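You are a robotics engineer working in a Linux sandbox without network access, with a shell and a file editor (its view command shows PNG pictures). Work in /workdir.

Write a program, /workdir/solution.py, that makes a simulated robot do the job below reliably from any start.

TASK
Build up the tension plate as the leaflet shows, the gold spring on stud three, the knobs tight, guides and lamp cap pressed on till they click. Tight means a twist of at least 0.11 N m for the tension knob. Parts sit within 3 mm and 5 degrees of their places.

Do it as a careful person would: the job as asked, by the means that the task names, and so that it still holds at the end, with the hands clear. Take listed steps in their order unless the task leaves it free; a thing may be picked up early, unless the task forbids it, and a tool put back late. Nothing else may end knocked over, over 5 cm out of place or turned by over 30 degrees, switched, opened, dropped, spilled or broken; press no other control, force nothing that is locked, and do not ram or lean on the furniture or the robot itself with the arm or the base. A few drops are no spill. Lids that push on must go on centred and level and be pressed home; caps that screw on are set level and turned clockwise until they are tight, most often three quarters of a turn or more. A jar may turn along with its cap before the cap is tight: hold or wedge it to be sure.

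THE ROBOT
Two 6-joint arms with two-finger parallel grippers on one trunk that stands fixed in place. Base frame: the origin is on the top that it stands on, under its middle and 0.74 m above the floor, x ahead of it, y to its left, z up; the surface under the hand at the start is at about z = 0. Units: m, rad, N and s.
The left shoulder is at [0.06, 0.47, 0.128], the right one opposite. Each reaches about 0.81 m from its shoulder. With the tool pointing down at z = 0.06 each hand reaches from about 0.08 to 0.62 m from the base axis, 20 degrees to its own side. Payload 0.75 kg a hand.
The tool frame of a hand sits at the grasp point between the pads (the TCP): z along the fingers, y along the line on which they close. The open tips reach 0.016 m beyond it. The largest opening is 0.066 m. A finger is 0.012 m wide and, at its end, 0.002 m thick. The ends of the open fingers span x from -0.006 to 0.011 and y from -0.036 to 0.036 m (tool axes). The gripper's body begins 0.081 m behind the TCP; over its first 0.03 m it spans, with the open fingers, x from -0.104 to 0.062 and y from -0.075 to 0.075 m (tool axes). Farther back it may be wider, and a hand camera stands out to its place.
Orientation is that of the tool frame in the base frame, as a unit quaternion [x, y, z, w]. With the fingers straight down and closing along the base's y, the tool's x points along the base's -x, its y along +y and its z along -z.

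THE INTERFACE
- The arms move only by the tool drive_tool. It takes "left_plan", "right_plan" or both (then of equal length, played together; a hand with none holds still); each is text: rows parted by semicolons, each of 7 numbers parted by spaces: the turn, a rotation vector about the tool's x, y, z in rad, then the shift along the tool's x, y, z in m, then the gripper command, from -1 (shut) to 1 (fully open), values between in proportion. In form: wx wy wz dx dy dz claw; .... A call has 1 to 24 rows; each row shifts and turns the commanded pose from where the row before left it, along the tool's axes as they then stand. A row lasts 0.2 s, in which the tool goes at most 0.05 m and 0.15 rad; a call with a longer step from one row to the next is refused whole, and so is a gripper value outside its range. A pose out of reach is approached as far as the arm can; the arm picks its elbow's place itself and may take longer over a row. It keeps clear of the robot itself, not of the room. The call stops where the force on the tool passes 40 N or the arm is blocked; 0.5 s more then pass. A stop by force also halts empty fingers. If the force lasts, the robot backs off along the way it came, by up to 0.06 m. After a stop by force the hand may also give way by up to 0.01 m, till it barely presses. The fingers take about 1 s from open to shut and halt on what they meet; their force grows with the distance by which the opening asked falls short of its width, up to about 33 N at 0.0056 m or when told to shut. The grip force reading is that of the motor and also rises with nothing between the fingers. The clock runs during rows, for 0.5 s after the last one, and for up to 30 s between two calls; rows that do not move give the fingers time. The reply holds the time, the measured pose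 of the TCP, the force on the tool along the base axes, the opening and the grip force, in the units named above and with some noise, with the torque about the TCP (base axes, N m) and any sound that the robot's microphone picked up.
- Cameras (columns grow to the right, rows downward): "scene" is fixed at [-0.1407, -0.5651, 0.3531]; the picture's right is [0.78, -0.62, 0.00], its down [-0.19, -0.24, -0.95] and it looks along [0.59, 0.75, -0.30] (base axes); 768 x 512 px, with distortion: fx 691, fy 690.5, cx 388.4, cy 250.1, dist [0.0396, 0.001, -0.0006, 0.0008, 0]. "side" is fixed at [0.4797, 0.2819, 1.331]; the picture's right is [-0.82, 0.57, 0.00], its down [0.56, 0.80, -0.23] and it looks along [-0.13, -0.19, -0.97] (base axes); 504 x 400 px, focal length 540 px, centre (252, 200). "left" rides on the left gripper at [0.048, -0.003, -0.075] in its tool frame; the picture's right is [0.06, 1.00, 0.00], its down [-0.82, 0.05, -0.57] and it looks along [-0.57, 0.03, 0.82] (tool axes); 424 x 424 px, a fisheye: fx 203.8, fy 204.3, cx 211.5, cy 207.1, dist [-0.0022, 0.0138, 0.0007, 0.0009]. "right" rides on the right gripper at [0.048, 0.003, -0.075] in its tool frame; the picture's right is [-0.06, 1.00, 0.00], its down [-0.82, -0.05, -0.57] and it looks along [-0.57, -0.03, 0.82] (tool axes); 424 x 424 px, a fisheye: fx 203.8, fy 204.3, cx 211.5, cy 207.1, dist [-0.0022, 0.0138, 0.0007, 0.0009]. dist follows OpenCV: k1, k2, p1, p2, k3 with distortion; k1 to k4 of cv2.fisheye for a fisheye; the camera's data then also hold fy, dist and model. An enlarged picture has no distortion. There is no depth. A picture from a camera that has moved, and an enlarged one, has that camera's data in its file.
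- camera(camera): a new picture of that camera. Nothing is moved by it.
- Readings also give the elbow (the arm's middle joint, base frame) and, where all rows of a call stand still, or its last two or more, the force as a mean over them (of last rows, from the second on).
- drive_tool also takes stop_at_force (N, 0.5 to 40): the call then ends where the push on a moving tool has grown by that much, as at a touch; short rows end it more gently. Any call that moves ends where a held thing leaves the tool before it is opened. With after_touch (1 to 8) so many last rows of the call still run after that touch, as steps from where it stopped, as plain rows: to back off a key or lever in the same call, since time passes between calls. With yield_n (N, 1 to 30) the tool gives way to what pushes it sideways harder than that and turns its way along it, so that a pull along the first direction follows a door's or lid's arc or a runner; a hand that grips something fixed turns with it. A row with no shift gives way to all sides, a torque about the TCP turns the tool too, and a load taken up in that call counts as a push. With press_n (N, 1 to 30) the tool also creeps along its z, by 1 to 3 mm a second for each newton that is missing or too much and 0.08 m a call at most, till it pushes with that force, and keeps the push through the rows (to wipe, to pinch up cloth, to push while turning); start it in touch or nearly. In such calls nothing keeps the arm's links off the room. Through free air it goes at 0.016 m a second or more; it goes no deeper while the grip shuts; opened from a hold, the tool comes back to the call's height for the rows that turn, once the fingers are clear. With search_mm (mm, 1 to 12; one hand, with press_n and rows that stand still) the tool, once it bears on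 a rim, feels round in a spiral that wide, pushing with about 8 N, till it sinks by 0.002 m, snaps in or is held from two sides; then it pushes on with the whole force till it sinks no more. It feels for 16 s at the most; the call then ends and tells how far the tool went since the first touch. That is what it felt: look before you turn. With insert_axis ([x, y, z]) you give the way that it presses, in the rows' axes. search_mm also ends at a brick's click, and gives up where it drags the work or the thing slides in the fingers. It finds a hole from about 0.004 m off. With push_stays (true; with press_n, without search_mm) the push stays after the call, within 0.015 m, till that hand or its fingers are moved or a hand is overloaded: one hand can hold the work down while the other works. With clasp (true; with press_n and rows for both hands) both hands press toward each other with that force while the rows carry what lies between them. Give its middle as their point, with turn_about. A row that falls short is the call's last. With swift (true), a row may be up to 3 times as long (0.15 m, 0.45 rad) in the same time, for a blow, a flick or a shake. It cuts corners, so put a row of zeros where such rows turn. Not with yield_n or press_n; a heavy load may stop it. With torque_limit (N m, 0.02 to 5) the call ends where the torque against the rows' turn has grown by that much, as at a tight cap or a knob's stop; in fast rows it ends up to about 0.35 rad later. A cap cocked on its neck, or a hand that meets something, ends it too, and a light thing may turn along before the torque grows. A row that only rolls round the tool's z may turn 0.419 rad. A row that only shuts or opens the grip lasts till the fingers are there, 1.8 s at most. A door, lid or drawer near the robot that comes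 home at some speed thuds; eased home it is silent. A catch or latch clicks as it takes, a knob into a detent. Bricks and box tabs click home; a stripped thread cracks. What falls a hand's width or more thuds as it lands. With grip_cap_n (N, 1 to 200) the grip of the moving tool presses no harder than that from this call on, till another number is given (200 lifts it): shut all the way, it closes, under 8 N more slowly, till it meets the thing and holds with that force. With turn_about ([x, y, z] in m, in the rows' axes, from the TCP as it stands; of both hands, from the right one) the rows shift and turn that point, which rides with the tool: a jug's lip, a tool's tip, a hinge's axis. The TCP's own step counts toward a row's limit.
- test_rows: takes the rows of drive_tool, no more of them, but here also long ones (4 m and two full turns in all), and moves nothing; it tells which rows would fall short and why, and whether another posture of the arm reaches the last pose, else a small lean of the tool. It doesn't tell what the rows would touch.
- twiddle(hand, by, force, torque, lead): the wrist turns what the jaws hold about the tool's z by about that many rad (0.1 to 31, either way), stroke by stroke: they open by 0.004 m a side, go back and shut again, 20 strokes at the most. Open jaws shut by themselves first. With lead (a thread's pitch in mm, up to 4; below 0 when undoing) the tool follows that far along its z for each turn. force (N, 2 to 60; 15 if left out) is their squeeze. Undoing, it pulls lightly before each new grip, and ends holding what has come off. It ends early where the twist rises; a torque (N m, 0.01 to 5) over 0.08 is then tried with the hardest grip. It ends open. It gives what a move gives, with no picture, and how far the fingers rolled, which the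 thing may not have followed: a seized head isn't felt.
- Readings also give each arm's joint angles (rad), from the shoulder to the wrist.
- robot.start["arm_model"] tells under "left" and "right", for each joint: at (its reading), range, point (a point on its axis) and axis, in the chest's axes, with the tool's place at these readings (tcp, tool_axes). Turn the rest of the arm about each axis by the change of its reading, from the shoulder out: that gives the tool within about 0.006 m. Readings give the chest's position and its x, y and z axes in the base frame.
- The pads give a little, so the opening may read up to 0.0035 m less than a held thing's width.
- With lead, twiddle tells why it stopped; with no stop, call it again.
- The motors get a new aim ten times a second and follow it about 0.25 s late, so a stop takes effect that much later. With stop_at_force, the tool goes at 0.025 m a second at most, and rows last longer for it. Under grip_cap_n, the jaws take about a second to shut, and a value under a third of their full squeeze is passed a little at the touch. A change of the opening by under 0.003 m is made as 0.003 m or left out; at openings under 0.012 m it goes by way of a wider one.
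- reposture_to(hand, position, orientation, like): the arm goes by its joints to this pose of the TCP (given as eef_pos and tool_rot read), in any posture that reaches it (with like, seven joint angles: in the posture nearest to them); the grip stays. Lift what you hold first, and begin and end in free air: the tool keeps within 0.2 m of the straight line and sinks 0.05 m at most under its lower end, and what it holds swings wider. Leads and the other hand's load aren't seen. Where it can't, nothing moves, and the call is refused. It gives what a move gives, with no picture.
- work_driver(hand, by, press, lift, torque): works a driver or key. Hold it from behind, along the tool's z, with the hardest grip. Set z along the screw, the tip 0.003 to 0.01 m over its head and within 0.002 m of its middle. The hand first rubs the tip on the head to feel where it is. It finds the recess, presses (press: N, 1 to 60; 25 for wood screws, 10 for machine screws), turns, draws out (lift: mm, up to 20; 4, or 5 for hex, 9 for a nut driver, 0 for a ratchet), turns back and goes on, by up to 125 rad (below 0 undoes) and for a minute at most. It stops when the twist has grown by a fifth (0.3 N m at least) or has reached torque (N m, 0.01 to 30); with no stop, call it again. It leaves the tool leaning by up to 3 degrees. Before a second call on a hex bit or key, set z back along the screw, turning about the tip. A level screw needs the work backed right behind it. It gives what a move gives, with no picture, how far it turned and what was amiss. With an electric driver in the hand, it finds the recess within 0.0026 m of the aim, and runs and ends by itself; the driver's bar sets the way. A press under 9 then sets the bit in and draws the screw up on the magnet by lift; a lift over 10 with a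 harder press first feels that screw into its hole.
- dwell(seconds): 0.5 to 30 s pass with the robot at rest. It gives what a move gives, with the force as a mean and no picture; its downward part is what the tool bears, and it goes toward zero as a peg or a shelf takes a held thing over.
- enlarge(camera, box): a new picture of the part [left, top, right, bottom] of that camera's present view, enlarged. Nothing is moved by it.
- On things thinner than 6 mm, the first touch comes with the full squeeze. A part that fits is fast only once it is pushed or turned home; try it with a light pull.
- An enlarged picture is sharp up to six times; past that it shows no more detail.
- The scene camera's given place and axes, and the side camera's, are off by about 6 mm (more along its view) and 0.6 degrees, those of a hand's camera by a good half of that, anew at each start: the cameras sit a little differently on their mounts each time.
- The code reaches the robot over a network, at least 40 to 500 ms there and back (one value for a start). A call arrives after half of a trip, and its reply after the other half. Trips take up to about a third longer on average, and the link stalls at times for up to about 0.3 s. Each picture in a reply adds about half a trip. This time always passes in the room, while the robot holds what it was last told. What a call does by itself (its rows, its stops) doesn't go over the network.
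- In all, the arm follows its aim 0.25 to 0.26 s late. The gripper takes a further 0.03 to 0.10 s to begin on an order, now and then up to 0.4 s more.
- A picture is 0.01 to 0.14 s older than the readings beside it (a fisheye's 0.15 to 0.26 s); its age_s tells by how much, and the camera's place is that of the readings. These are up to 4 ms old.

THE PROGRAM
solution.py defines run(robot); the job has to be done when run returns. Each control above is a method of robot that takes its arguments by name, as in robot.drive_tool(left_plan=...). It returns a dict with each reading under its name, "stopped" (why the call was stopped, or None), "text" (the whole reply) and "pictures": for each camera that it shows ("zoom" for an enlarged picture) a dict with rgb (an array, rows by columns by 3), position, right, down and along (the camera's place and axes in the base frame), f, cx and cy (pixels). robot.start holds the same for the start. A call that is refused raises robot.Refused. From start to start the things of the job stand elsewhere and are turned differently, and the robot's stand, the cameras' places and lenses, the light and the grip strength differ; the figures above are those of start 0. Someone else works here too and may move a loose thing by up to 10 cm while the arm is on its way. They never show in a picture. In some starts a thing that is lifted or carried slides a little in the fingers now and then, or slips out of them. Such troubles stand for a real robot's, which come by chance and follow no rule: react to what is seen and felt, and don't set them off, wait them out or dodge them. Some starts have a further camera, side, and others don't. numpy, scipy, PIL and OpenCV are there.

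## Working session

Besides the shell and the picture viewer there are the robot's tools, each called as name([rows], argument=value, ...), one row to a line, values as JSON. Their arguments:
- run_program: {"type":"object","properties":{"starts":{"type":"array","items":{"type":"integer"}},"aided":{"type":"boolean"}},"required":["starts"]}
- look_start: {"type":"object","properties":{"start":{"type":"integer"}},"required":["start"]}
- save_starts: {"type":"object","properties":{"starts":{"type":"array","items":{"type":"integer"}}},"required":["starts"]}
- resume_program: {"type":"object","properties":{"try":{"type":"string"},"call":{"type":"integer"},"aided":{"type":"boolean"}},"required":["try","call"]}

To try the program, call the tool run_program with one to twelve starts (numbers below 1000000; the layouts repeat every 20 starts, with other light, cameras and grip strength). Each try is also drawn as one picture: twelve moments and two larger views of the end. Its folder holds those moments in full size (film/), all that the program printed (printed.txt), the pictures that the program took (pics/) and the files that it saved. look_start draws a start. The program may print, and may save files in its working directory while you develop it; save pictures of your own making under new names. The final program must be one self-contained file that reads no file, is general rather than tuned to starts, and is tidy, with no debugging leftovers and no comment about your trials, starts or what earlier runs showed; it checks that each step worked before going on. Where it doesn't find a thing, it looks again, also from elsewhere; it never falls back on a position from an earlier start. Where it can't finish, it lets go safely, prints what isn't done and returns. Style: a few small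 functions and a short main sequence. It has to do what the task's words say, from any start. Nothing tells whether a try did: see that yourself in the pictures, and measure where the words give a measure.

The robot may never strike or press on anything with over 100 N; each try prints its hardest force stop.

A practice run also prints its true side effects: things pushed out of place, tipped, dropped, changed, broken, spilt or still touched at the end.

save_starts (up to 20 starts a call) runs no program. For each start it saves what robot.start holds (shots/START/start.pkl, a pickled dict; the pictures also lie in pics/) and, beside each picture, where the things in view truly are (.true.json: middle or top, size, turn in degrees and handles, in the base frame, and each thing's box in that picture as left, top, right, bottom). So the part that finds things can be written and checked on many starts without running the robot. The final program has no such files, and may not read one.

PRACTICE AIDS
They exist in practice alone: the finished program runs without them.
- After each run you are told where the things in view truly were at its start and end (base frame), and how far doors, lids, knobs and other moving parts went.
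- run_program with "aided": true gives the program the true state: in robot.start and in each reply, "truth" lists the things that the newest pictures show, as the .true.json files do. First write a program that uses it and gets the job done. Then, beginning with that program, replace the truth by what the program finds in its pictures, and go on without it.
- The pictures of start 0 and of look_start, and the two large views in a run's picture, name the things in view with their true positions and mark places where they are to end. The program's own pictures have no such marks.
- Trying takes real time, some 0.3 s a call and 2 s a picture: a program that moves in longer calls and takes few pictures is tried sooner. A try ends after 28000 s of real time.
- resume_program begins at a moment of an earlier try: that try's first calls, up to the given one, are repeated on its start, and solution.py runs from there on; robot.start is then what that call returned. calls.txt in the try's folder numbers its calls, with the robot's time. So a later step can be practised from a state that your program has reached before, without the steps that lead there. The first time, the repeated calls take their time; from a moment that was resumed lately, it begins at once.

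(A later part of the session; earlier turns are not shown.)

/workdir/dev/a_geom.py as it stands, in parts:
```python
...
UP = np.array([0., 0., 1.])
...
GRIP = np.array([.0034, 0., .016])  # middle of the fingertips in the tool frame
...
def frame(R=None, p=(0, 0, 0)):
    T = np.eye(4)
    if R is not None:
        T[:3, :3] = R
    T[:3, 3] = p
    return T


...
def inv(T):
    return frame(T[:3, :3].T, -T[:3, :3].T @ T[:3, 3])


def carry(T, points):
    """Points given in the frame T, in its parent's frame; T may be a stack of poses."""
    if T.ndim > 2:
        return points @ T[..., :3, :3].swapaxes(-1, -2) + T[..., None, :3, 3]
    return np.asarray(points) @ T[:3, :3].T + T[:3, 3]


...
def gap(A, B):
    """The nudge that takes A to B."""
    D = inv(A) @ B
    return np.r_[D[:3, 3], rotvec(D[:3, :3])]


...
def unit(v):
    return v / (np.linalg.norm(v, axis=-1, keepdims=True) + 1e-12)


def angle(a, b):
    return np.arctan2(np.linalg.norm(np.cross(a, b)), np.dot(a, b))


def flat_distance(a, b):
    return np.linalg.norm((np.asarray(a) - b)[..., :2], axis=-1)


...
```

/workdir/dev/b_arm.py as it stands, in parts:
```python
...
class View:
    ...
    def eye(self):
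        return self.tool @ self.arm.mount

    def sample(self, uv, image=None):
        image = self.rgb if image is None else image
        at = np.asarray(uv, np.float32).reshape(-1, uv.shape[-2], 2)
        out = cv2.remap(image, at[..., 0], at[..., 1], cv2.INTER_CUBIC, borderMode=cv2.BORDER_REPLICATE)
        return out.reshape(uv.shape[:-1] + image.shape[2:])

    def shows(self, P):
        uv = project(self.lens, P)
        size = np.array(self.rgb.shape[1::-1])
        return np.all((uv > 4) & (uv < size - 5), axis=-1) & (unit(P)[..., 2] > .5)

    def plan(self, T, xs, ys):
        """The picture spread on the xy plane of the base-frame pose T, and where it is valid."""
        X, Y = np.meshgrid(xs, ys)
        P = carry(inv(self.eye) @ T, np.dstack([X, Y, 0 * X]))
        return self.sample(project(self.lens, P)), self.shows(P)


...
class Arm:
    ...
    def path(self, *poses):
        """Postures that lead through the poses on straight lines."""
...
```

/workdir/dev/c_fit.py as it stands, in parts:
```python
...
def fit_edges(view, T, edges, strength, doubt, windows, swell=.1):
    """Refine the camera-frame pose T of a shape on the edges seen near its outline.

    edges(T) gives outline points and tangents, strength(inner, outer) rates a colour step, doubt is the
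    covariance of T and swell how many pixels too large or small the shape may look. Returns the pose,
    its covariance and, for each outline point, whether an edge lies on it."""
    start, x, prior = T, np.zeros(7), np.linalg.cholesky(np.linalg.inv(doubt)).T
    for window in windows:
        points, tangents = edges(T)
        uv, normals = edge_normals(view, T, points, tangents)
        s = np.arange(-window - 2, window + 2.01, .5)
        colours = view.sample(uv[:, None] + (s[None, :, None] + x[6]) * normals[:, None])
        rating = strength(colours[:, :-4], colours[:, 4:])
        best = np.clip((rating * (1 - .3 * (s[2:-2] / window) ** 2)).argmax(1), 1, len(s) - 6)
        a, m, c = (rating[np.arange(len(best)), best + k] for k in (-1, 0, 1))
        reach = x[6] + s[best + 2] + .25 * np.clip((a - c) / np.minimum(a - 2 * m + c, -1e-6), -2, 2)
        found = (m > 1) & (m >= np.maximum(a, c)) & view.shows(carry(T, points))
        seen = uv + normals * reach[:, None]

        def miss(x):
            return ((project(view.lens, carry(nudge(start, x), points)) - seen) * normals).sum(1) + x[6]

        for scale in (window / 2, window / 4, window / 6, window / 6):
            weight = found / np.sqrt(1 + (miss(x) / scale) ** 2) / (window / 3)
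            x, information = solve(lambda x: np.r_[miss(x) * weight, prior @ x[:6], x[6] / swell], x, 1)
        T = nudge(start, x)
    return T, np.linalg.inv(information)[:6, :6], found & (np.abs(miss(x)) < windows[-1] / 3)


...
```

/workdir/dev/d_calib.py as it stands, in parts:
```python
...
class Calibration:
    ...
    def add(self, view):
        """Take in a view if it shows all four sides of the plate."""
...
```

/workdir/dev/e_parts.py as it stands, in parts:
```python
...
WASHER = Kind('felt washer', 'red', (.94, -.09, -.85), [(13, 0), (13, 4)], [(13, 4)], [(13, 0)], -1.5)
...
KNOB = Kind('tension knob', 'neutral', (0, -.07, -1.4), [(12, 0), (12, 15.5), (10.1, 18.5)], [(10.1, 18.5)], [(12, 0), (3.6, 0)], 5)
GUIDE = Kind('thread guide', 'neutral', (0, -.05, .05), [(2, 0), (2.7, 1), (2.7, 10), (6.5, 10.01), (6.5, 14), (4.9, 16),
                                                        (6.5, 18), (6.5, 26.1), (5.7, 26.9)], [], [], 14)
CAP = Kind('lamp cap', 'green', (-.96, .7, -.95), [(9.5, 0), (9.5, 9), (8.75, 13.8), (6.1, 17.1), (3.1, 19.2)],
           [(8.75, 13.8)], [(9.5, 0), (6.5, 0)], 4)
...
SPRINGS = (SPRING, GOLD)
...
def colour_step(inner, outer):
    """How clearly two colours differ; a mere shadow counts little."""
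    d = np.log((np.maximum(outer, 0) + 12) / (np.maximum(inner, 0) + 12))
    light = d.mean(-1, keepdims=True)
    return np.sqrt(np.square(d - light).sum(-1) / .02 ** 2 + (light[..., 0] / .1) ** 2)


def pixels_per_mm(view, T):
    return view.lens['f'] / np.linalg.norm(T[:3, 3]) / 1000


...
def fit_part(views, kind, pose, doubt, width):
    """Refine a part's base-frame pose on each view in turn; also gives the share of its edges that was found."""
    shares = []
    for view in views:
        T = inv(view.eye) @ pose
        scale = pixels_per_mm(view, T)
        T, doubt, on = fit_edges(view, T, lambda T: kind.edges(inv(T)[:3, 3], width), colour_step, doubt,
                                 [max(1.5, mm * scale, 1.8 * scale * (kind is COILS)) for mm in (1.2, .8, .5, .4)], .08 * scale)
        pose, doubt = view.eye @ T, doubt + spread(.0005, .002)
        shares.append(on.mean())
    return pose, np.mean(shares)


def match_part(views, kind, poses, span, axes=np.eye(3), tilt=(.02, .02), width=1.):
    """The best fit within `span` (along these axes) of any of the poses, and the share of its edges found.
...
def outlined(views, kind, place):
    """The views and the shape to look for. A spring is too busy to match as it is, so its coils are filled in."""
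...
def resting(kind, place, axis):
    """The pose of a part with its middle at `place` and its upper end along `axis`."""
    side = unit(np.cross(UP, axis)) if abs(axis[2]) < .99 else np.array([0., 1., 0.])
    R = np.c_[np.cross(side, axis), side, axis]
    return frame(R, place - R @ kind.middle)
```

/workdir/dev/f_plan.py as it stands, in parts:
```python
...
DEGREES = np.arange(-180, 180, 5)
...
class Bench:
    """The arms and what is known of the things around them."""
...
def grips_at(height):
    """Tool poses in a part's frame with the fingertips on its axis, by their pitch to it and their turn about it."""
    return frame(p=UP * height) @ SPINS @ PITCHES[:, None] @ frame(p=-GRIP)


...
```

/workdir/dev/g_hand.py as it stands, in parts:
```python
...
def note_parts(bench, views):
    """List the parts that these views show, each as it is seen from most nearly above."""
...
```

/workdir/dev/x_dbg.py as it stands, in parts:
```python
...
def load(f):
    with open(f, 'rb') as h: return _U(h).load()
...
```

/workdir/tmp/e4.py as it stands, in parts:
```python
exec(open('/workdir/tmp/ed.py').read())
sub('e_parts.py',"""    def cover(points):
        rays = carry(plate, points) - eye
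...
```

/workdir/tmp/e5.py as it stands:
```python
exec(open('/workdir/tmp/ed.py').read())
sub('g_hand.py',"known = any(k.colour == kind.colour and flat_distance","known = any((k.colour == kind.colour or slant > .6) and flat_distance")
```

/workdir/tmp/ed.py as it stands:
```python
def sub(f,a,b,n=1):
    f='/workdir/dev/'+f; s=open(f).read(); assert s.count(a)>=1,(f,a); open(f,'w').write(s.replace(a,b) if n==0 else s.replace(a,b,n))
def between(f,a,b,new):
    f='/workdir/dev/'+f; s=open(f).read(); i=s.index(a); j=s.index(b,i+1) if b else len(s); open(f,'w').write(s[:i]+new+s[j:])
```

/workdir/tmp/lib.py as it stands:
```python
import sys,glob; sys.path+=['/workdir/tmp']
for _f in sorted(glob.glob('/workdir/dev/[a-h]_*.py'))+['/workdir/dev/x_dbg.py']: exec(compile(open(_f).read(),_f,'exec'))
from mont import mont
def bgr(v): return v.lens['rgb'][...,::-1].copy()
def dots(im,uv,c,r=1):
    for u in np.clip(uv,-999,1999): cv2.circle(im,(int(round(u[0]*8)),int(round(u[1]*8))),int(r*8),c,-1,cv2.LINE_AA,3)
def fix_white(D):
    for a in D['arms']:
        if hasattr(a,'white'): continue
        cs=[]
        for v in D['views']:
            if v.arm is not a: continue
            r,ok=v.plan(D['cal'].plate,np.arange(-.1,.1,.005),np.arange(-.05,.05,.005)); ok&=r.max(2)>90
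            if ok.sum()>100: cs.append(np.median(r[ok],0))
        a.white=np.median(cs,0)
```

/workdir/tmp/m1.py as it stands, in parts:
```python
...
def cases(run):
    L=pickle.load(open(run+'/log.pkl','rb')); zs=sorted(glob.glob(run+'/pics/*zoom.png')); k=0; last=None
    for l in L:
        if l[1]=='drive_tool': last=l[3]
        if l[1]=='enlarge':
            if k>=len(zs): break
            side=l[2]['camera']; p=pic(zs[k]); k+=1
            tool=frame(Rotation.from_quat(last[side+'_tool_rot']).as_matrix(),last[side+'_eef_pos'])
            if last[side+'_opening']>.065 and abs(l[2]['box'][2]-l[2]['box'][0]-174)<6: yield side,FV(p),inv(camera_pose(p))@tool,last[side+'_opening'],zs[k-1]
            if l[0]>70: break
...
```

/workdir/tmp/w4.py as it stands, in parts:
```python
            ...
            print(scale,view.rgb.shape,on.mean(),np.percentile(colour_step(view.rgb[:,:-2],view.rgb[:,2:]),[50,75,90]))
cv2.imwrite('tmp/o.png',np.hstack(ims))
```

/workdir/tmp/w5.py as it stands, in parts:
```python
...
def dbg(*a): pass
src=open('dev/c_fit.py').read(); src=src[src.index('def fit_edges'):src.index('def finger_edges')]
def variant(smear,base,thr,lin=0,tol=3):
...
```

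```bash
cd /workdir && cat > tmp/w6.py <<'E'
exec(open('tmp/lib.py').read())
from collections import defaultdict
def dbg(*a): pass
C=[(r,n,d) for r,n,d in load('tmp/cases.pkl')]
z=defaultdict(list); sh=defaultdict(list)
for r,n,d in C:
    views,kind,_,pose=d
    if pose[2,2]<.99 or pose[2,3]<.018 or kind in (GUIDE,CAP): continue
    vs,shape=outlined(views,kind,carry(pose,kind.middle))
    p,s=match_part(vs,shape,[resting(kind,carry(pose,kind.middle),UP)],(.002,.002,.003)); z[kind.name].append(p[2,3]*1e3); sh[kind.name].append(s)
for k in z: print(k.ljust(14),len(z[k]),'z',np.percentile(z[k],[0,10,50,90,100]),np.percentile(sh[k],[0,10,50]))
z=defaultdict(list)
for run in sorted(glob.glob('runs/030_*')+glob.glob('runs/031_*')):
    for n,t,d in load(run+'/seen.pkl'):
        if t=='inspect' and d[1] not in SPRINGS:
            views,kind,pose,_=d; seen,s=match_part(views,kind,[pose],np.array([.002,.002,.008]))
            h=gap(pose,seen)[2]*1e3
            z[kind.name+(' low' if kind is KNOB and h<-3 else '')+(' ?' if s<.38 else '')].append((h,s))
for k,v in sorted(z.items()): v=np.array(v); print('inspect',k.ljust(20),len(v),np.percentile(v[:,0],[0,10,50,90,100]),np.percentile(v[:,1],[0,10,50,100]))
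E
python3 tmp/w6.py; cat > tmp/e6.py <<'E'
exec(open('/workdir/tmp/ed.py').read())
sub('c_fit.py',"""        colours = view.sample(uv[:, None] + (s[None, :, None] + x[6]) * normals[:, None])
""","""        across = uv[:, None] + (s[None, :, None] + x[6]) * normals[:, None]
        colours = np.mean([view.sample(across + t * normals[:, None, ::-1] * [1, -1]) for t in range(-2, 3)], axis=0)
""")
sub('e_parts.py',"def pixels_per_mm(",'''def centred_step(inner, outer):
    """The colour steps along lines across an edge, weighted so that a blurred edge peaks at its middle."""
    level = (inner + outer).mean(-1) + 24
    return colour_step(inner, outer) * level / level.mean(-1, keepdims=True)


def pixels_per_mm(''')
sub('e_parts.py',"width), colour_step, doubt,","width), centred_step, doubt,")
E
python3 tmp/e6.py; python3 tmp/w6.py
```

```text
felt washer    44 z [18.31 22.28 25.55 27.1  27.75] [0.16 0.46 0.79]
tension disc   37 z [18.13 24.2  25.8  27.79 28.56] [0.45 0.68 0.71]
spring seat    31 z [23.51 24.32 26.8  29.07 30.09] [0.73 0.77 0.81]
tension knob   25 z [19.18 19.81 22.77 24.7  25.31] [0.37 0.52 0.58]
silver spring  15 z [19.25 21.09 23.14 24.98 25.48] [0.68 0.69 0.73]
gold spring    6 z [21.05 21.58 23.88 25.4  25.48] [0.91 0.92 0.94]
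inspect felt washer          31 [-1.26 -0.41  0.02  0.76  0.96] [0.61 0.68 0.75 0.79]
inspect felt washer ?        15 [-2.48 -1.34 -0.03  2.51  3.9 ] [0.02 0.02 0.03 0.06]
inspect lamp cap             11 [-0.71  0.52  1.1   2.38  2.85] [0.69 0.7  0.79 0.84]
inspect lamp cap ?           2 [-3.17 -2.27  1.3   4.88  5.77] [0.02 0.03 0.06 0.09]
inspect spring seat          25 [-0.83 -0.55  0.28  1.13  2.27] [0.44 0.51 0.62 0.73]
inspect spring seat ?        10 [0.02 0.16 1.21 1.87 2.17] [0.11 0.15 0.2  0.26]
inspect tension disc         28 [-1.11 -0.62 -0.14  0.3   0.52] [0.71 0.74 0.77 0.84]
inspect tension disc ?       6 [-3.29 -1.95  3.47  6.65  6.74] [0.03 0.05 0.08 0.13]
inspect tension knob         20 [-0.51 -0.29  0.17  0.93  1.29] [0.49 0.54 0.66 0.71]
inspect tension knob ?       1 [-2.51 -2.51 -2.51 -2.51 -2.51] [0.28 0.28 0.28 0.28]
inspect tension knob low     17 [-6.41 -6.16 -5.65 -4.74 -4.72] [0.49 0.51 0.65 0.72]
inspect tension knob low ?   7 [-7.48 -6.78 -6.13 -4.82 -3.33] [0.15 0.16 0.17 0.38]
inspect thread guide         38 [-0.99 -0.26  3.31  5.54  5.98] [0.48 0.54 0.71 0.81]
inspect thread guide ?       23 [4.27 4.54 7.11 8.12 8.53] [0.02 0.03 0.07 0.11]
felt washer    44 z [18.35 21.99 25.6  27.12 27.8 ] [0.17 0.44 0.81]
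tension disc   37 z [18.11 24.11 25.82 27.85 28.57] [0.42 0.7  0.74]
spring seat    31 z [22.84 23.64 26.1  28.21 29.38] [0.81 0.83 0.86]
tension knob   25 z [19.3  20.17 23.19 24.95 25.54] [0.39 0.62 0.68]
silver spring  15 z [19.35 20.91 22.95 24.86 25.31] [0.66 0.68 0.73]
gold spring    6 z [20.99 21.46 23.69 25.33 25.39] [0.92 0.92 0.94]
inspect felt washer          31 [-0.94 -0.18  0.23  0.94  1.16] [0.62 0.73 0.79 0.82]
inspect felt washer ?        15 [-2.35 -1.17 -0.15  2.35  3.5 ] [0.01 0.02 0.03 0.05]
inspect lamp cap             11 [-0.57  0.74  1.25  2.42  3.01] [0.7  0.73 0.79 0.85]
inspect lamp cap ?           2 [-3.2  -2.31  1.26  4.83  5.72] [0.03 0.03 0.03 0.04]
inspect spring seat          25 [-1.25 -0.92 -0.41  0.54  0.81] [0.5  0.6  0.65 0.74]
inspect spring seat ?        10 [0.04 0.36 1.29 1.87 2.99] [0.13 0.13 0.16 0.25]
inspect tension disc         28 [-0.93 -0.41  0.02  0.51  0.64] [0.74 0.75 0.79 0.84]
inspect tension disc ?       6 [-2.91 -1.86  3.18  6.51  6.55] [0.06 0.06 0.07 0.11]
inspect tension knob         20 [-0.3  -0.12  0.48  1.04  1.49] [0.63 0.65 0.71 0.77]
inspect tension knob ?       1 [-2.49 -2.49 -2.49 -2.49 -2.49] [0.28 0.28 0.28 0.28]
inspect tension knob low     19 [-6.21 -6.03 -5.41 -4.56 -3.61] [0.39 0.62 0.69 0.76]
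inspect tension knob low ?   5 [-7.22 -6.79 -5.95 -5.75 -5.68] [0.11 0.13 0.16 0.18]
inspect thread guide         37 [-1.06 -0.28  3.19  5.43  5.87] [0.43 0.56 0.71 0.84]
inspect thread guide ?       24 [3.91 4.26 7.12 7.93 8.32] [0.04 0.05 0.07 0.37]
```

```bash
cd /workdir && cut -c1-200 runs/031_start0/dbg.txt | grep -v "   plate \|    fits\|    tone\|centred\|whole plate" | sed -n '/^\[821/,$p' | cut -c1-170; echo; cut -c1-170 runs/031_start3/dbg.txt | grep -v "   plate \|    fits\|    tone\|stroke\|centred\|whole plate\|   load\|parts\|  grasp" 
```

```text
[821 1689]    touch [139.   -35.24   0.66] [0.6, 0.4, -0.1] STOP
[830 1707] measured tension knob spot [138.94 -35.26   9.91] middle [139.4  -35.82   9.37] axis [0. 0. 1.] 0.49
[830 1707]  route 0.1 left 0 left 0 least 0.1
[835 1726]   grasp left lean 0 stretch 0.524 moved [-0.34  0.77 -0.39] 0.64
[840 1733]    at [-0.57  0.26 -1.57] False
[843 1738]    load tension knob [ 2.86 -0.15 19.5 ] change [ 0.08 -0.15 -0.16  0.53 -0.54  0.  ] 0.73 0.0223
[843 1738]   insert left cost 0.1 stretch 0.444 lean 0
[846 1743]    load tension knob [ 2.79 -0.09 19.61] change [ 0.07  0.05 -0.11  0.03 -0.13  0.  ] 0.72 0.0223
[851 1751]    felt [4.42 2.64 0.  ] []
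[857 1760]    gate [-0.07 -0.21  1.26] tilt [0.07 1.09]
[859 1762]    down [ 0.12  0.45 -3.75] of 3.2 [0.7, 0.1, 5.5] None
[868 1775]   inspect tension knob left [-0.81  0.03  0.06 -0.34 -0.11 -0.  ] 0.64
[868 1775]   tighten left lean 0.0 stretch 0.433
[880 1803]    stroke 0 rise -0.8 q6 -2.62 [ 0.24 -0.47 -0.12  0.08  0.    0.05] 0.0225 False
[884 1817]    stroke 1 rise -1.7 q6 -2.62 [-0.75 -0.11 -0.29  0.06  0.01  0.04] 0.0236 False
[888 1831]    stroke 2 rise -2.5 q6 -2.62 [ 1.05 -0.98 -0.44  0.04  0.04  0.01] 0.0225 False
[892 1845]    stroke 3 rise -3.4 q6 -2.62 [ 1.02 -1.22 -0.05  0.    0.03  0.04] 0.0236 False
[896 1859]    stroke 4 rise -4.2 q6 -2.62 [ 0.89 -0.94 -0.03  0.08 -0.01  0.06] 0.0225 False
[900 1873]    stroke 5 rise -5.1 q6 -2.61 [ 0.95 -1.15 -0.25 -0.03 -0.03  0.04] 0.0236 False
[904 1887]    stroke 6 rise -5.9 q6 -2.62 [-0.56  0.6  -0.4  -0.05  0.01  0.09] 0.0227 False
[915 1908]    stroke 7 rise -6.1 q6 1.46 [ 0.4   0.2   1.9   0.17  0.1  -0.15] 0.0211 stopped in row 5 (left hand): the torque grew by the amount asked; the
[932 1934]    twist 0.03 [0.   0.15 0.15 0.18 0.21]
[941 1952]   inspect tension knob left [-0.81 -0.01 -6.13 -0.2   0.03 -0.  ] 0.59
[941 1952] DONE; next thread guide in hole 1 real 1922 cpu 86
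[949 1971] measured thread guide spot [229.12 -15.99  13.  ] middle [230.93 -15.8   13.88] axis [-0.87 -0.5   0.  ] 0.6
[949 1971]  route 0.1 right -90 left 0 least 0.1
[953 1989]   grasp right lean 0 stretch 0.501 moved [ 0.07 -0.28  0.  ] 0.64
[959 1997]    at [ 0.4  -0.33  0.06] False
[962 2002]    load thread guide [ 5.86 -0.1  12.5 ] change [ 0.56 -0.1  -0.89 -0.09  0.04 -0.  ] 0.5 0.0047
[964 2006] CHAOS drop from [240.2 -13.1 206. ]
[964 2006] TROUBLE thread guide in hole 1 a part slipped out of the right hand
[977 2040]   inspect thread guide left [ 2.13  2.54  8.3  -0.49 -0.21 -0.  ] 0.05
[1011 2106] parts 13 guide:200,-54 disc:342,397 spring:351,-194 guide:238,-15 guide:170,-100 cap:206,-149 washer:271,397 gold:349,-134 disc:342,336 seat:413,397 knob:422,
[1017 2116] measured thread guide spot [238.31 -14.78  13.  ] middle [240.25 -14.26  13.65] axis [-0.84 -0.54  0.  ] 0.59
[1017 2116]  route 0.1 right -90 left 0 least 0.1
[1021 2134]   grasp right lean 0 stretch 0.506 moved [-0.13 -0.37  0.01] 0.63
[1026 2141]    at [ 0.19 -0.23  0.15] False
[1029 2145]    load thread guide [ 5.05 -0.15 11.33] change [-0.5  -0.15  0.75  0.19 -0.08  0.  ] 0.46 0.0047
[1032 2152]    load thread guide [ 6.37 -0.16 12.21] change [ 0.87 -0.01 -1.33 -0.3  -0.16 -0.  ] 0.46 0.0047
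[1037 2162]    offered [-0.11  0.72 -0.19 -0.69  0.9  -0.  ] 0.72
[1039 2168]   grasp left lean 18 stretch 0.489 moved [ 0.11 -0.41  0.04] 0.82
[1044 2175]    at [-0.23 -0.27 -0.08] False
[1050 2190]    load thread guide [ 3.55  0.01 29.03] change [-0.21  0.01 -0.11  0.42 -0.16  0.  ] 0.51 0.0113
[1050 2190]   insert left cost 0.3 stretch 0.469 lean 1
[1055 2197]    load thread guide [ 3.79  0.04 29.17] change [-0.24  0.04 -0.14 -0.11  1.23  0.  ] 0.53 0.0113
[1060 2205]    felt [ 6.02 -4.44 -0.23] []
[1067 2216]    gate [-0.73 -0.18  1.09] tilt [-0.09 -2.19]
[1071 2221]    down [ 0.19 -0.31 -6.  ] of 9.2 [-3.0, 6.3, 13.9] None
[1072 2223]    press 8 [308.39 105.75  22.88] [ 0.3  -1.2  10.51  0.04 -0.04 -0.08] []
[1073 2224]    press 13 [308.39 105.75  22.88] [-0.59  0.49 13.31  0.11 -0.01 -0.01] []
[1074 2226]    press 18 [308.3  105.75  22.68] [ 1.12 -1.38 14.86  0.06 -0.03  0.  ] []
[1075 2228]    press 23 [308.12 105.91  18.99] [ 2.83 -3.56 17.03  0.02 -0.14 -0.03] ['heard: snap']
[1084 2242]   inspect thread guide left [-0.01 -0.37  1.08 -0.09 -0.47  0.  ] 0.66
[1084 2242] DONE; next lamp cap real 2216 cpu 98
[1092 2261] measured lamp cap spot [ 205.72 -149.04   13.  ] middle [ 206.22 -148.5    16.12] axis [0. 0. 1.] 0.73
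[1092 2261]  route 12.2 left 20 left 20 least 3.9
[1098 2282]   grasp left lean 20 stretch 0.567 moved [-0.47  0.77  0.06] 0.78
[1104 2290]    at [-1.85  0.34 -2.02] False
[1107 2295]    load lamp cap [ 2.08 -0.14 19.55] change [-0.42 -0.14 -0.17  0.18 -1.56  0.  ] 0.8 0.0178
[1107 2295]   insert left cost 11.5 stretch 0.522 lean 21
[1109 2300] CHAOS drop from [310.1 -46.7 128.5]
[1109 2300] TROUBLE lamp cap a part slipped out of the left hand
[1123 2337]   inspect lamp cap left [ 0.27 -0.74  5.77 -0.61 -0.63  0.  ] 0.09
[1157 2400] parts 14 guide:200,-54 cap:232,-122 guide:170,-101 disc:341,396 seat:240,-331 spring:349,-194 washer:271,397 disc:342,336 gold:350,-134 seat:412,396 knob:421,
[1163 2410] measured lamp cap spot [ 231.75 -122.33   13.  ] middle [ 231.81 -121.97   16.54] axis [0. 0. 1.] 0.73
[1163 2410]  route 12.6 left 20 left 20 least 3.7
[1169 2432]   grasp left lean 20 stretch 0.57 moved [-0.08  0.46 -0.01] 0.65
[1175 2440]    at [-0.04  0.04 -1.21] False
[1178 2444]    load lamp cap [ 1.28 -0.15 19.68] change [ 0.52 -0.15 -0.07  0.34 -1.33  0.  ] 0.7 0.0178
[1178 2444]   insert left cost 11.3 stretch 0.522 lean 21
[1185 2460]    load lamp cap [ 1.04 -0.1  19.7 ] change [ 0.21  0.06 -0.1   0.13 -0.71  0.  ] 0.76 0.0178
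[1191 2468]    gate [-0.33  0.03  1.37] tilt [ 0.33 -1.12]
[1194 2472]    down [-1.27  0.04 -6.32] of 9.2 [-0.1, -0.6, 2.5] STOP
[1195 2474]    press 8 [480.61  92.35  33.73] [-1.54  1.    4.75 -0.1  -0.08  0.02] []
[1196 2476]    press 13 [480.63  92.38  33.22] [ 1.47 -0.13 12.99 -0.17 -0.02 -0.03] []
[1197 2478]    press 18 [480.64  92.5   33.12] [ 1.23 -0.87 17.06 -0.19 -0.08 -0.01] []
[1198 2480]    press 23 [481.04  92.6   32.22] [ 1.06 -1.82 19.87 -0.27 -0.05  0.  ] ['heard: snap']
[1207 2498]   inspect lamp cap left [-1.03 -0.01  1.1  -0.04 -0.44 -0.  ] 0.69
[1207 2498] DONE; next [] real 2424 cpu 106

[91 227] plate [204.75  37.33  28.55] heading 176.4 tilt [-1.05 -0.04] misfit [ 4. 14.  5. 11.  7.  5.  4. 11. 26. 12. 11. 15.  6. 21. 15. 32.]
[98 243] measured felt washer spot [257.46 170.78  28.  ] middle [257.38 170.99  26.68] axis [0. 0. 1.] 0.75
[98 243]  route 0.2 left 0 left 0 least 0.2
[105 254]    at [-0.21 -0.23 -0.39] False
[108 259]   insert left cost 2.0 stretch 0.533 lean 1
[110 266] CHAOS drop from [275.1  10.4  99.9]
[110 266] TROUBLE felt washer on stud 1 a part slipped out of the left hand
[122 294]   inspect felt washer left [-0.31 -0.11  0.03 -0.    0.   -0.  ] 0.03
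[163 374] measured felt washer spot [273.62  52.25  36.  ] middle [273.76  51.56  30.43] axis [0. 0. 1.] 0.64
[163 374]  route 6.9 left 5 left 5 least 6.0
[173 400]    at [ 1.25 -0.71  3.84] STOP
[179 408]    at [ 1.45 -0.77  3.87] False
[182 412]   insert left cost 2.8 stretch 0.546 lean 6
[184 418] TROUBLE felt washer on stud 1 the plate is no longer where it was
[196 459]    touch [437.52  85.45   5.76] [0.1, -0.2, 0.9] STOP
[197 461]    touch [438.28  84.46   5.79] [-0.3, 0.3, 0.7] STOP
[206 477]   inspect felt washer left [-1.07  0.07 -0.17 -0.   -0.    0.  ] 0.02
[247 560] measured felt washer spot [428.72  82.75  28.  ] middle [438.71  84.61   8.19] axis [0. 0. 1.] 0.69
[247 560]  route 0.7 left 0 left 0 least 0.7
[257 585]    at [0.92 0.58 2.97] STOP
[263 593]    at [1.24 0.65 3.02] False
[266 598]   insert left cost 0.3 stretch 0.538 lean 0
[276 613]    gate [ 0.02 -0.39  1.16] tilt [-1.17  0.84]
[285 625]    down [  0.83  -0.   -41.89] of 41.2 [0.9, -0.5, 5.2] None
[294 640]   inspect felt washer left [ 1.01 -0.11 -0.88  0.14 -0.22 -0.  ] 0.63
[294 640] DONE; next tension disc on stud 1 real 608 cpu 28
[301 653] measured tension disc spot [326.86 172.89  28.  ] middle [326.81 173.58  28.67] axis [0. 0. 1.] 0.68
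[301 653]  route 0.2 left 0 left 0 least 0.2
[308 668]    at [ 0.01 -0.23  0.36] False
[311 672]   insert left cost 2.2 stretch 0.532 lean 1
[313 677] CHAOS drop from [316.5 160.2 124.3]
[313 677] TROUBLE tension disc on stud 1 a part slipped out of the left hand
[324 702]   inspect tension disc left [ 3.11  0.9   4.5   0.12  0.2  -0.  ] 0.07
[365 780] measured tension disc spot [326.72 173.69  28.  ] middle [326.35 174.02  28.86] axis [0. 0. 1.] 0.69
[365 780]  route 0.2 left 0 left 0 least 0.2
[373 796]    at [-0.39 -0.32 -0.39] False
[376 801]   insert left cost 0.5 stretch 0.539 lean 0
[385 816]    gate [-0.64 -0.06  2.36] tilt [-0.91  0.02]
[392 825]    down [  0.94   0.1  -37.19] of 37.2 [0.3, -0.3, 1.0] None
[400 838]   inspect tension disc left [ 1.57 -0.18 -1.11  0.16  0.17  0.  ] 0.81
[400 838] DONE; next spring seat on stud 1 real 781 cpu 38
[407 852] measured spring seat spot [397.16 173.53  28.  ] middle [396.03 176.09  32.7 ] axis [0. 0. 1.] 0.79
[407 852]  route 0.2 left 0 left 0 least 0.2
[414 863]    at [ 0.09 -0.12 -0.27] False
[417 870] CHAOS drop from [388.5 176.1  89.5]
[417 870] TROUBLE spring seat on stud 1 a part slipped out of the left hand
[429 897]   inspect spring seat left [ 0.43 -1.    1.69  0.45 -0.05 -0.  ] 0.11
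[470 978] measured spring seat spot [395.04 178.78  28.  ] middle [394.74 176.98  32.82] axis [0. 0. 1.] 0.76
[470 978]  route 0.2 left 0 left 0 least 0.2
[477 989]    at [-0.23 -0.21  0.21] False
[480 994]   insert left cost 0.7 stretch 0.533 lean 1
[489 1006]    gate [-0.44 -0.5   1.37] tilt [-4.33 -0.96]
[496 1016]    down [  0.85  -0.08 -27.16] of 28.3 [0.8, 0.6, 9.8] None
[505 1031]   inspect spring seat left [ 0.74  0.78  1.59  0.87  0.33 -0.  ] 0.5
[505 1031] DONE; next silver spring on stud 1 real 978 cpu 48
[513 1050] measured silver spring spot [ 342.09 -173.76   28.  ] middle [ 340.97 -173.25   28.27] axis [0. 0. 1.] 0.69
[513 1050]  route 2.2 right 5 right 5 least 0.2
[522 1072]    at [-0.11  0.4   0.4 ] False
[525 1077]   insert right cost 3.4 stretch 0.545 lean 5
[527 1084] CHAOS drop from [ 314.2 -128.8  123.9]
[527 1084] TROUBLE silver spring on stud 1 a part slipped out of the right hand
[538 1108]   inspect silver spring [1.75 0.55]
[578 1185] measured silver spring spot [ 319.9  -115.49   28.  ] middle [ 321.14 -120.48    9.33] axis [ 0.3  -0.95  0.  ] 0.65
[578 1185]  route 0.2 right -90 left 0 least 0.2
[586 1199]    at [ 0.72 -0.05  0.84] False
[598 1226]    offered [-0.37 -0.99  0.45 -0.55  1.01  0.  ] 0.45
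[605 1239]    at [ 0.09 -0.18  0.13] False
[611 1254]   insert left cost 0.4 stretch 0.539 lean 1
[620 1268]    gate [ 0.45 -0.2   1.43] tilt [-1.18 -1.1 ]
[626 1276]    down [  0.84  -0.7  -23.74] of 27.2 [-0.7, 1.2, 9.0] None
[635 1290]   inspect silver spring [4.12 4.78]
[635 1290] DONE; next tension knob on stud 1 real 1238 cpu 58
[643 1310] measured tension knob spot [ 412.28 -169.4    28.  ] middle [ 410.79 -171.21   28.63] axis [0. 0. 1.] 0.46
[643 1310]  route 2.0 right 5 right 5 least 0.2
[653 1336]    at [-0.77  0.28 -1.26] False
[656 1341]   insert right cost 2.4 stretch 0.542 lean 5
[658 1349] CHAOS drop from [ 352.5 -115.   126.9]
[658 1349] TROUBLE tension knob on stud 1 a part slipped out of the right hand
[669 1373]   inspect tension knob left [-1.24  1.97 -5.81  0.96 -0.44  0.  ] 0.15
[709 1448] measured tension knob spot [ 363.84 -124.71   28.  ] middle [ 365.23 -126.1    13.28] axis [0. 0. 1.] 0.41
[709 1448]  route 2.0 right 5 right 5 least 0.2
[716 1461]    at [0.11 0.44 0.37] False
[719 1465]   insert right cost 2.3 stretch 0.544 lean 5
[727 1477]    felt [ 4.42  0.98 -1.14] []
[733 1486]    gate [-0.04  0.21  1.  ] tilt [-1.41  0.65]
[735 1489]    down [ 0.08  0.18 -1.95] of 3.2 [1.4, 1.8, 3.5] None
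[736 1505]    search [-3.   -7.72 -4.4 ] ['the right tool went since the first touch: [-0.0039, -0.0079, -0.0007]']
[736 1505]    down [-3.   -7.72 -4.4 ] of 3.2 [5.8, 5.7, 4.7] None
[747 1530]   inspect tension knob left [ 0.92  0.7  -0.28  0.47  0.27 -0.  ] 0.49
[747 1530]   tighten left lean 0.0 stretch 0.537
[810 1690]    twist 0.03 [0.   0.12 0.14 0.17 0.19]
[819 1707]   inspect tension knob left [ 0.81  0.39 -5.94  0.3   0.62  0.  ] 0.49
[819 1707] DONE; next thread guide in hole 1 real 1925 cpu 72
[827 1728] measured thread guide spot [413.16 -10.62  13.  ] middle [415.35  -9.61  12.43] axis [-0.79 -0.61  0.  ] 0.66
[827 1728]  route 5.9 right -70 left 0 least 4.2
[837 1755]    at [-0.69  0.42 -0.64] False
[842 1767] CHAOS drop from [374.9  28.  229.2]
[842 1767] TROUBLE thread guide in hole 1 a part slipped out of the right hand
[853 1793]   inspect thread guide left [ 2.31  0.87  8.53 -0.19  0.09 -0.  ] 0.04
[893 1869] measured thread guide spot [ 202.27 -158.76   13.  ] middle [ 202.62 -158.85   13.06] axis [ 0.04  1.   -0.  ] 0.6
[893 1869]  route 0.3 right -90 left 0 least 0.3
[902 1890]    at [ 0.29  0.09 -0.63] False
[913 1913]    offered [ 1.66 -0.75  0.85 -0.08 -2.05 -0.  ] 0.7
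[920 1926]    at [-0.14  0.04 -0.19] False
[926 1941]   insert left cost 1.0 stretch 0.48 lean 2
[938 1965]    felt [-4.22  1.34  1.74] []
[945 1976]    gate [0.69 0.31 1.63] tilt [-1.05  0.51]
[948 1980]    down [ 0.34  0.22 -4.63] of 9.2 [-3.2, 5.1, 11.9] None
[949 1982]    press 8 [284.43  60.94  23.7 ] [ 0.78  0.19 10.29 -0.04 -0.04  0.02] []
[950 1983]    press 13 [284.32  60.86  23.71] [-0.49 -0.7  11.55 -0.14  0.   -0.01] []
[951 1985]    press 18 [284.35  60.73  23.11] [ 0.7   0.17 16.01 -0.14 -0.03  0.01] []
[952 1987]    press 23 [284.27  60.81  18.9 ] [ 0.78 -2.82 18.69 -0.11 -0.02 -0.04] ['heard: snap']
[962 2006]   inspect thread guide left [ 0.66  0.49 -0.3   1.64  0.54 -0.  ] 0.52
[962 2006] DONE; next lamp cap real 2254 cpu 84
[970 2026] measured lamp cap spot [508.07 -44.69  13.  ] middle [508.16 -43.25  13.88] axis [ 0.13  0.99 -0.  ] 0.41
[970 2026]  route 10.6 right 105 left 0 least 10.6
[978 2041]    at [-0.31  1.95  0.89] False
[983 2053] CHAOS drop from [398.7 -26.  217.1]
[983 2053] TROUBLE lamp cap a part slipped out of the right hand
[995 2084]   inspect lamp cap left [ 1.99  0.17 -3.17 -0.32  0.23  0.  ] 0.02
[1035 2164] measured lamp cap spot [372.34  78.76  13.  ] middle [372.19  77.29  14.76] axis [ 0.68 -0.73  0.  ] 0.47
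[1035 2164]  route 4.5 left -90 right 0 least 2.1
[1043 2183]    at [-0.28  0.54 -0.79] False
[1054 2206]    offered [-1.94 -0.07 -0.12 -1.48  0.02 -0.  ] 0.37
[1062 2218]    at [-0.07  0.3   1.26] False
[1068 2234]   insert right cost 8.6 stretch 0.574 lean 2
[1078 2248]    gate [-0.31  0.12 -1.57] tilt [-1.44  0.71]
[1081 2252]    down [ 1.32 -0.08 -8.24] of 9.2 [2.0, 0.1, 2.7] None
[1093 2279]   inspect lamp cap left [-1.45  1.55  0.52 -0.25  0.29 -0.  ] 0.75
[1105 2300]    top left lean 0 [-0.63 -0.71  0.08] [-0.8   1.8   5.2   0.07 -0.02  0.05]
[1106 2302]    press 8 [109.9   77.14  45.56] [ 0.17 -0.42  8.36 -0.03 -0.03 -0.01] []
[1107 2304]    press 13 [109.52  77.63  44.36] [ 0.02 -1.18 11.29 -0.09  0.02  0.01] []
[1108 2306]    press 18 [108.71  77.76  43.36] [ 0.54 -0.13 15.48 -0.02 -0.01  0.01] []
[1109 2308]    press 23 [108.93  77.76  42.26] [-0.61 -1.19 20.06 -0.04  0.02 -0.01] ['heard: snap']
[1117 2318]   inspect lamp cap left [-1.54  1.03 -0.71 -0.12  0.19 -0.  ] 0.75
[1117 2318] DONE; next [] real 2542 cpu 99
```

```bash
cd /workdir && cat > tmp/sv.py <<'E'
# compare surveys with truth: sv.py RUNGLOB  -> missed parts drawn to tmp/o.png
exec(open('tmp/lib.py').read())
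def dbg(*a): pass
NAMES=('felt washer','tension disc','spring seat','spring','tension knob','thread guide','lamp cap')
ims=[];tot=[0,0,0]; seenmiss=set()
for run in sorted(glob.glob('runs/'+sys.argv[1])):
    if not os.path.exists(run+'/seen.pkl'): continue
    L=pickle.load(open(run+'/log.pkl','rb')); S=load(run+'/seen.pkl')
    for n,tag,d in S:
        if tag!='survey': continue
        views,plate,fix,trays=d; T=[]
        for m,name,kw,r in L:
            if n-45<m<=n and name=='camera':
                tr=r.get('truth',[]); tr=tr['things'] if isinstance(tr,dict) else tr
                for t in tr:
                    if t['name'] in NAMES and not any(np.linalg.norm(np.subtract(t['centre'],u['centre']))<.003 for u in T): T.append(t)
        b=Bench.__new__(Bench); b.plate=plate; b.trays=trays; b.fixtures=lambda:fix; note_parts(b,views)
        sites=[carry(plate,s) for s,r,h in fix if r>.005]
        T=[t for t in T if not any(flat_distance(t['centre'],s)<.008 for s in sites)]
        used=set()
        for t in T:
            c=np.array(t['centre']); col={'felt washer':('red',),'tension disc':('blue',),'lamp cap':('green',),'spring':('neutral','gold')}.get(t['name'],('neutral',))
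            m=[(flat_distance(c,p),i,k) for i,(k,p) in enumerate(b.loose) if k.colour in col and flat_distance(c,p)<.02]
            tot[0]+=1
            if m: used.add(min(m)[1])
            ok=m and min(m)[0]<.014 and min(m)[2].name.split()[-1]==t['name'].split()[-1]
            if not ok:
                tot[1]+=not m; key=(run,t['name'],*(c*100).round())
                print(run[5:],n,t['name'],c*1e3,'tilt',t['tilt'],'->',(min(m)[2].name,round(min(m)[0]*1e3)) if m else 'MISSED')
                if key in seenmiss or (m and len(sys.argv)<3): continue
                seenmiss.add(key)
                vs=sorted([v for v in views if v.shows(carry(inv(v.eye),c))],key=lambda v:angle(c-v.eye[:3,3],-UP))[:3]
                for v in (vs+vs[:1]*3)[:3]:
                    g=np.arange(-.04,.04,.0005); im=np.clip(v.plan(frame(p=c),g,g)[0][...,::-1],0,255).astype(np.uint8).copy()
                    cv2.putText(im,f'{run[14:]} {n} {t["name"].split()[-1]} {angle(c-v.eye[:3,3],-UP):.2f}',(2,12),0,.4,(0,0,255),1); ims.append(im)
        extra_=[(k.name.split()[-1],*(p[:2]*1e3).round().astype(int).tolist()) for i,(k,p) in enumerate(b.loose) if i not in used]
        tot[2]+=len(extra_)
        if extra_ and os.environ.get('X'): print('   extra',run[5:],n,extra_)
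print('parts, missed, extra',tot)
if ims:
    k=len(ims); ims+=[ims[0]*0]*9; cv2.imwrite('tmp/o.png',np.vstack([np.hstack(ims[i:i+9]) for i in range(0,k,9)]))
E
X=1 python3 tmp/sv.py '031_*'
cat > tmp/h1.py <<'E'
exec(open('tmp/lib.py').read())
from scipy.spatial import cKDTree
def solid(opening):
    return np.array([GRIP+[(.005+.25*b)*i,(opening/2+(.002+.4*b)*t)*j,-b] for b in np.arange(0,.05,.0015) for i in np.linspace(-1,1,9) for t in (0,.5,1) for j in(-1,1)])
for kind in (WASHER,CAP,GUIDE):
    print(kind.name,'rows giver pitch, cols taker',list(range(-15,40,5)))
    for gp in (-60,-70,-80,-90,-105,-120,60,90,120,150,180-5):
        hold=.0015-.0095*np.cos(np.radians(gp)) if abs(gp)<140 else .0065
        G=grips_at(hold)[list(DEGREES).index(gp)][12]
        if abs(gp)<140: G=frame(p=unit(G[:3,2]*[1,1,0])*.003)@G
        tree=cKDTree(carry(G,solid(.0054 if kind is GUIDE else 2*kind.radius))); row=[]
        for tp in range(-15,40,5):
            holds=grips_at(kind.hold if kind.wide else max(kind.hold,.0125))[list(DEGREES).index(tp)]
            R=(inv(G)@holds)[:,:3,:3]
            mis=np.abs(R[:,1,1]) if kind.wide else 1-np.abs(R[:,1,1])+np.maximum(R[:,2,0],0)
            row.append(min(tree.query(carry(H,np.vstack([solid(o) for o in (kind.opening,2*kind.radius)])))[0].min() for H in holds[mis<mis.min()+.02])*1e3)
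        print('  ',gp,np.round(row,1))
E
python3 tmp/h1.py
```

```text
   extra 031_start0 95 [('guide', 200, -56), ('disc', 344, 274), ('spring', 352, -73), ('guide', 169, -100), ('guide', 230, -18), ('washer', 274, 273), ('disc', 342, 396), ('cap', 205, -149), ('spring', 350, -196), ('seat', 415, 275), ('washer', 272, 396), ('disc', 343, 336), ('washer', 273, 335), ('seat', 413, 397), ('spring', 350, -135), ('knob', 421, -72), ('knob', 422, -194), ('seat', 414, 338), ('knob', 422, -136)]
   extra 031_start0 165 [('guide', 170, -101), ('cap', 206, -149), ('guide', 229, -15), ('knob', 422, -194)]
031_start0 266 felt washer [231.  45.  18.] tilt 90 -> MISSED
   extra 031_start0 266 [('guide', 229, -17), ('guide', 169, -100), ('cap', 206, -149), ('knob', 423, -194)]
031_start0 372 felt washer [231.  45.  18.] tilt 90 -> MISSED
   extra 031_start0 372 [('guide', 170, -100), ('cap', 205, -150), ('guide', 229, -16), ('seat', 241, -331), ('knob', 422, -195), ('seat', 485, -568)]
031_start0 483 felt washer [231.  45.  18.] tilt 90 -> MISSED
   extra 031_start0 483 [('guide', 169, -101), ('cap', 205, -149), ('guide', 229, -16), ('knob', 422, -194)]
031_start0 598 felt washer [231.  45.  18.] tilt 90 -> MISSED
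   extra 031_start0 598 [('guide', 230, -17), ('guide', 170, -100), ('cap', 206, -150), ('knob', 423, -192)]
031_start0 734 felt washer [231.  45.  18.] tilt 90 -> MISSED
   extra 031_start0 734 [('guide', 170, -101), ('cap', 206, -149), ('guide', 229, -17), ('seat', 240, -330), ('knob', 422, -192)]
031_start0 797 felt washer [231.  45.  18.] tilt 90 -> MISSED
   extra 031_start0 797 [('guide', 169, -101), ('cap', 206, -149), ('guide', 229, -16), ('knob', 422, -192)]
031_start0 1011 felt washer [231.  45.  18.] tilt 90 -> MISSED
   extra 031_start0 1011 [('guide', 238, -15), ('guide', 170, -100), ('cap', 206, -149), ('knob', 422, -192)]
031_start0 1157 felt washer [231.  45.  18.] tilt 90 -> MISSED
   extra 031_start0 1157 [('cap', 232, -122), ('guide', 170, -101), ('seat', 240, -331), ('knob', 421, -192), ('knob', 486, -569)]
   extra 031_start3 91 [('guide', 196, -258), ('washer', 255, 233), ('washer', 253, 294), ('spring', 346, -298), ('washer', 257, 171), ('seat', 396, 237), ('seat', 394, 300), ('knob', 415, -231), ('cap', 380, 25), ('knob', 418, -295), ('spring', 342, -172), ('guide', 203, -157), ('disc', 328, 173), ('disc', 323, 297), ('guide', 415, -12), ('disc', 326, 235), ('seat', 399, 174), ('knob', 413, -168), ('spring', 344, -236)]
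   extra 031_start3 156 [('guide', 195, -258), ('knob', 418, -294), ('cap', 381, 25), ('guide', 413, -11)]
   extra 031_start3 240 [('guide', 195, -259), ('cap', 380, 25), ('knob', 417, -296), ('guide', 413, -11), ('seat', 433, -405)]
   extra 031_start3 358 [('guide', 195, -259), ('cap', 380, 25), ('knob', 418, -294), ('guide', 414, -10)]
   extra 031_start3 463 [('guide', 195, -258), ('knob', 418, -295), ('cap', 380, 25), ('guide', 413, -11)]
   extra 031_start3 572 [('guide', 195, -259), ('cap', 380, 25), ('knob', 417, -295), ('guide', 413, -11), ('seat', 433, -404)]
   extra 031_start3 703 [('guide', 195, -259), ('cap', 380, 25), ('knob', 417, -295), ('guide', 413, -11)]
   extra 031_start3 887 [('guide', 194, -258), ('spring', 328, 44), ('knob', 417, -295), ('cap', 508, -45)]
   extra 031_start3 1028 [('spring', 328, 42), ('guide', 195, -259), ('cap', 372, 79), ('knob', 417, -295), ('seat', 431, -401)]
parts, missed, extra [210, 8, 113]
felt washer rows giver pitch, cols taker [-15, -10, -5, 0, 5, 10, 15, 20, 25, 30, 35]
   -60 [0.2 0.5 0.3 0.7 0.3 0.5 0.2 0.3 0.2 0.2 0.3]
   -70 [0.3 0.5 0.7 0.5 0.7 0.5 0.3 0.2 0.4 0.2 0.2]
   -80 [0.3 0.5 0.8 2.5 0.8 0.5 0.3 0.3 0.4 0.2 0.4]
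   -90 [0.5 0.9 2.3 3.9 2.3 0.9 0.5 0.4 0.4 0.3 0.4]
   -105 [1.7 3.  4.2 5.4 4.2 3.  1.7 0.5 0.7 0.3 0.4]
   -120 [2.5 3.7 4.7 5.8 4.7 3.7 2.5 1.4 0.5 0.4 0.3]
   60 [0.2 0.5 0.3 0.7 0.3 0.5 0.2 0.3 0.2 0.2 0.3]
   90 [0.5 0.9 2.3 3.9 2.3 0.9 0.5 0.4 0.4 0.3 0.4]
   120 [2.5 3.7 4.7 5.8 4.7 3.7 2.5 1.4 0.5 0.4 0.3]
   150 [5.2 5.9 6.6 7.2 6.6 5.9 5.2 4.4 3.7 2.9 2. ]
   175 [8.  8.4 8.9 9.3 8.9 8.4 8.  7.5 7.  6.6 6.2]
lamp cap rows giver pitch, cols taker [-15, -10, -5, 0, 5, 10, 15, 20, 25, 30, 35]
   -60 [0.4 0.2 0.5 0.3 0.5 0.2 0.4 0.1 0.1 0.2 0.2]
   -70 [0.3 0.5 0.5 0.5 0.5 0.5 0.3 0.3 0.2 0.1 0.2]
   -80 [0.1 0.5 0.6 1.2 0.6 0.5 0.1 0.6 0.2 0.2 0.3]
   -90 [0.3 0.3 1.4 2.3 1.4 0.3 0.3 0.5 0.2 0.3 0.4]
   -105 [1.3 2.1 2.7 3.3 2.7 2.1 1.3 0.5 0.5 0.6 0.3]
   -120 [1.8 2.4 3.1 3.5 3.1 2.4 1.8 1.3 0.5 0.7 0.5]
   60 [0.4 0.2 0.5 0.3 0.5 0.2 0.4 0.1 0.1 0.2 0.2]
   90 [0.3 0.3 1.4 2.3 1.4 0.3 0.3 0.5 0.2 0.3 0.4]
   120 [1.8 2.4 3.1 3.5 3.1 2.4 1.8 1.3 0.5 0.7 0.5]
   150 [3.3 3.7 4.1 4.3 4.1 3.7 3.3 2.8 2.4 1.9 1.3]
   175 [4.9 5.2 5.4 5.6 5.4 5.2 4.9 4.6 4.3 4.1 3.8]
thread guide rows giver pitch, cols taker [-15, -10, -5, 0, 5, 10, 15, 20, 25, 30, 35]
   -60 [1.2 1.5 1.9 2.1 2.4 2.7 3.1 3.5 3.9 4.3 4.7]
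   -70 [2.8 3.1 3.4 3.7 4.1 4.5 4.9 5.3 5.8 6.2 6.5]
   -80 [3.7 4.1 4.5 4.9 5.2 5.7 6.1 6.5 6.8 6.4 6. ]
   -90 [4.1 4.5 4.9 5.3 5.8 6.2 6.5 6.3 5.9 5.5 5.1]
   -105 [4.1 4.5 4.9 5.3 5.4 5.2 5.  4.7 4.4 4.1 3.8]
   -120 [3.5 3.8 3.9 3.9 3.8 3.7 3.7 3.6 3.5 3.3 3.1]
   60 [1.2 1.5 1.9 2.1 2.4 2.7 3.1 3.5 3.9 4.3 4.7]
   90 [4.1 4.5 4.9 5.3 5.8 6.2 6.5 6.3 5.9 5.5 5.1]
   120 [3.5 3.8 3.9 3.9 3.8 3.7 3.7 3.6 3.5 3.3 3.1]
   150 [4.2 4.5 4.9 5.3 5.7 6.  6.2 6.4 6.6 6.7 6.3]
   175 [6.  6.5 6.9 7.3 7.7 7.3 6.9 6.4 6.  5.7 5.3]
```

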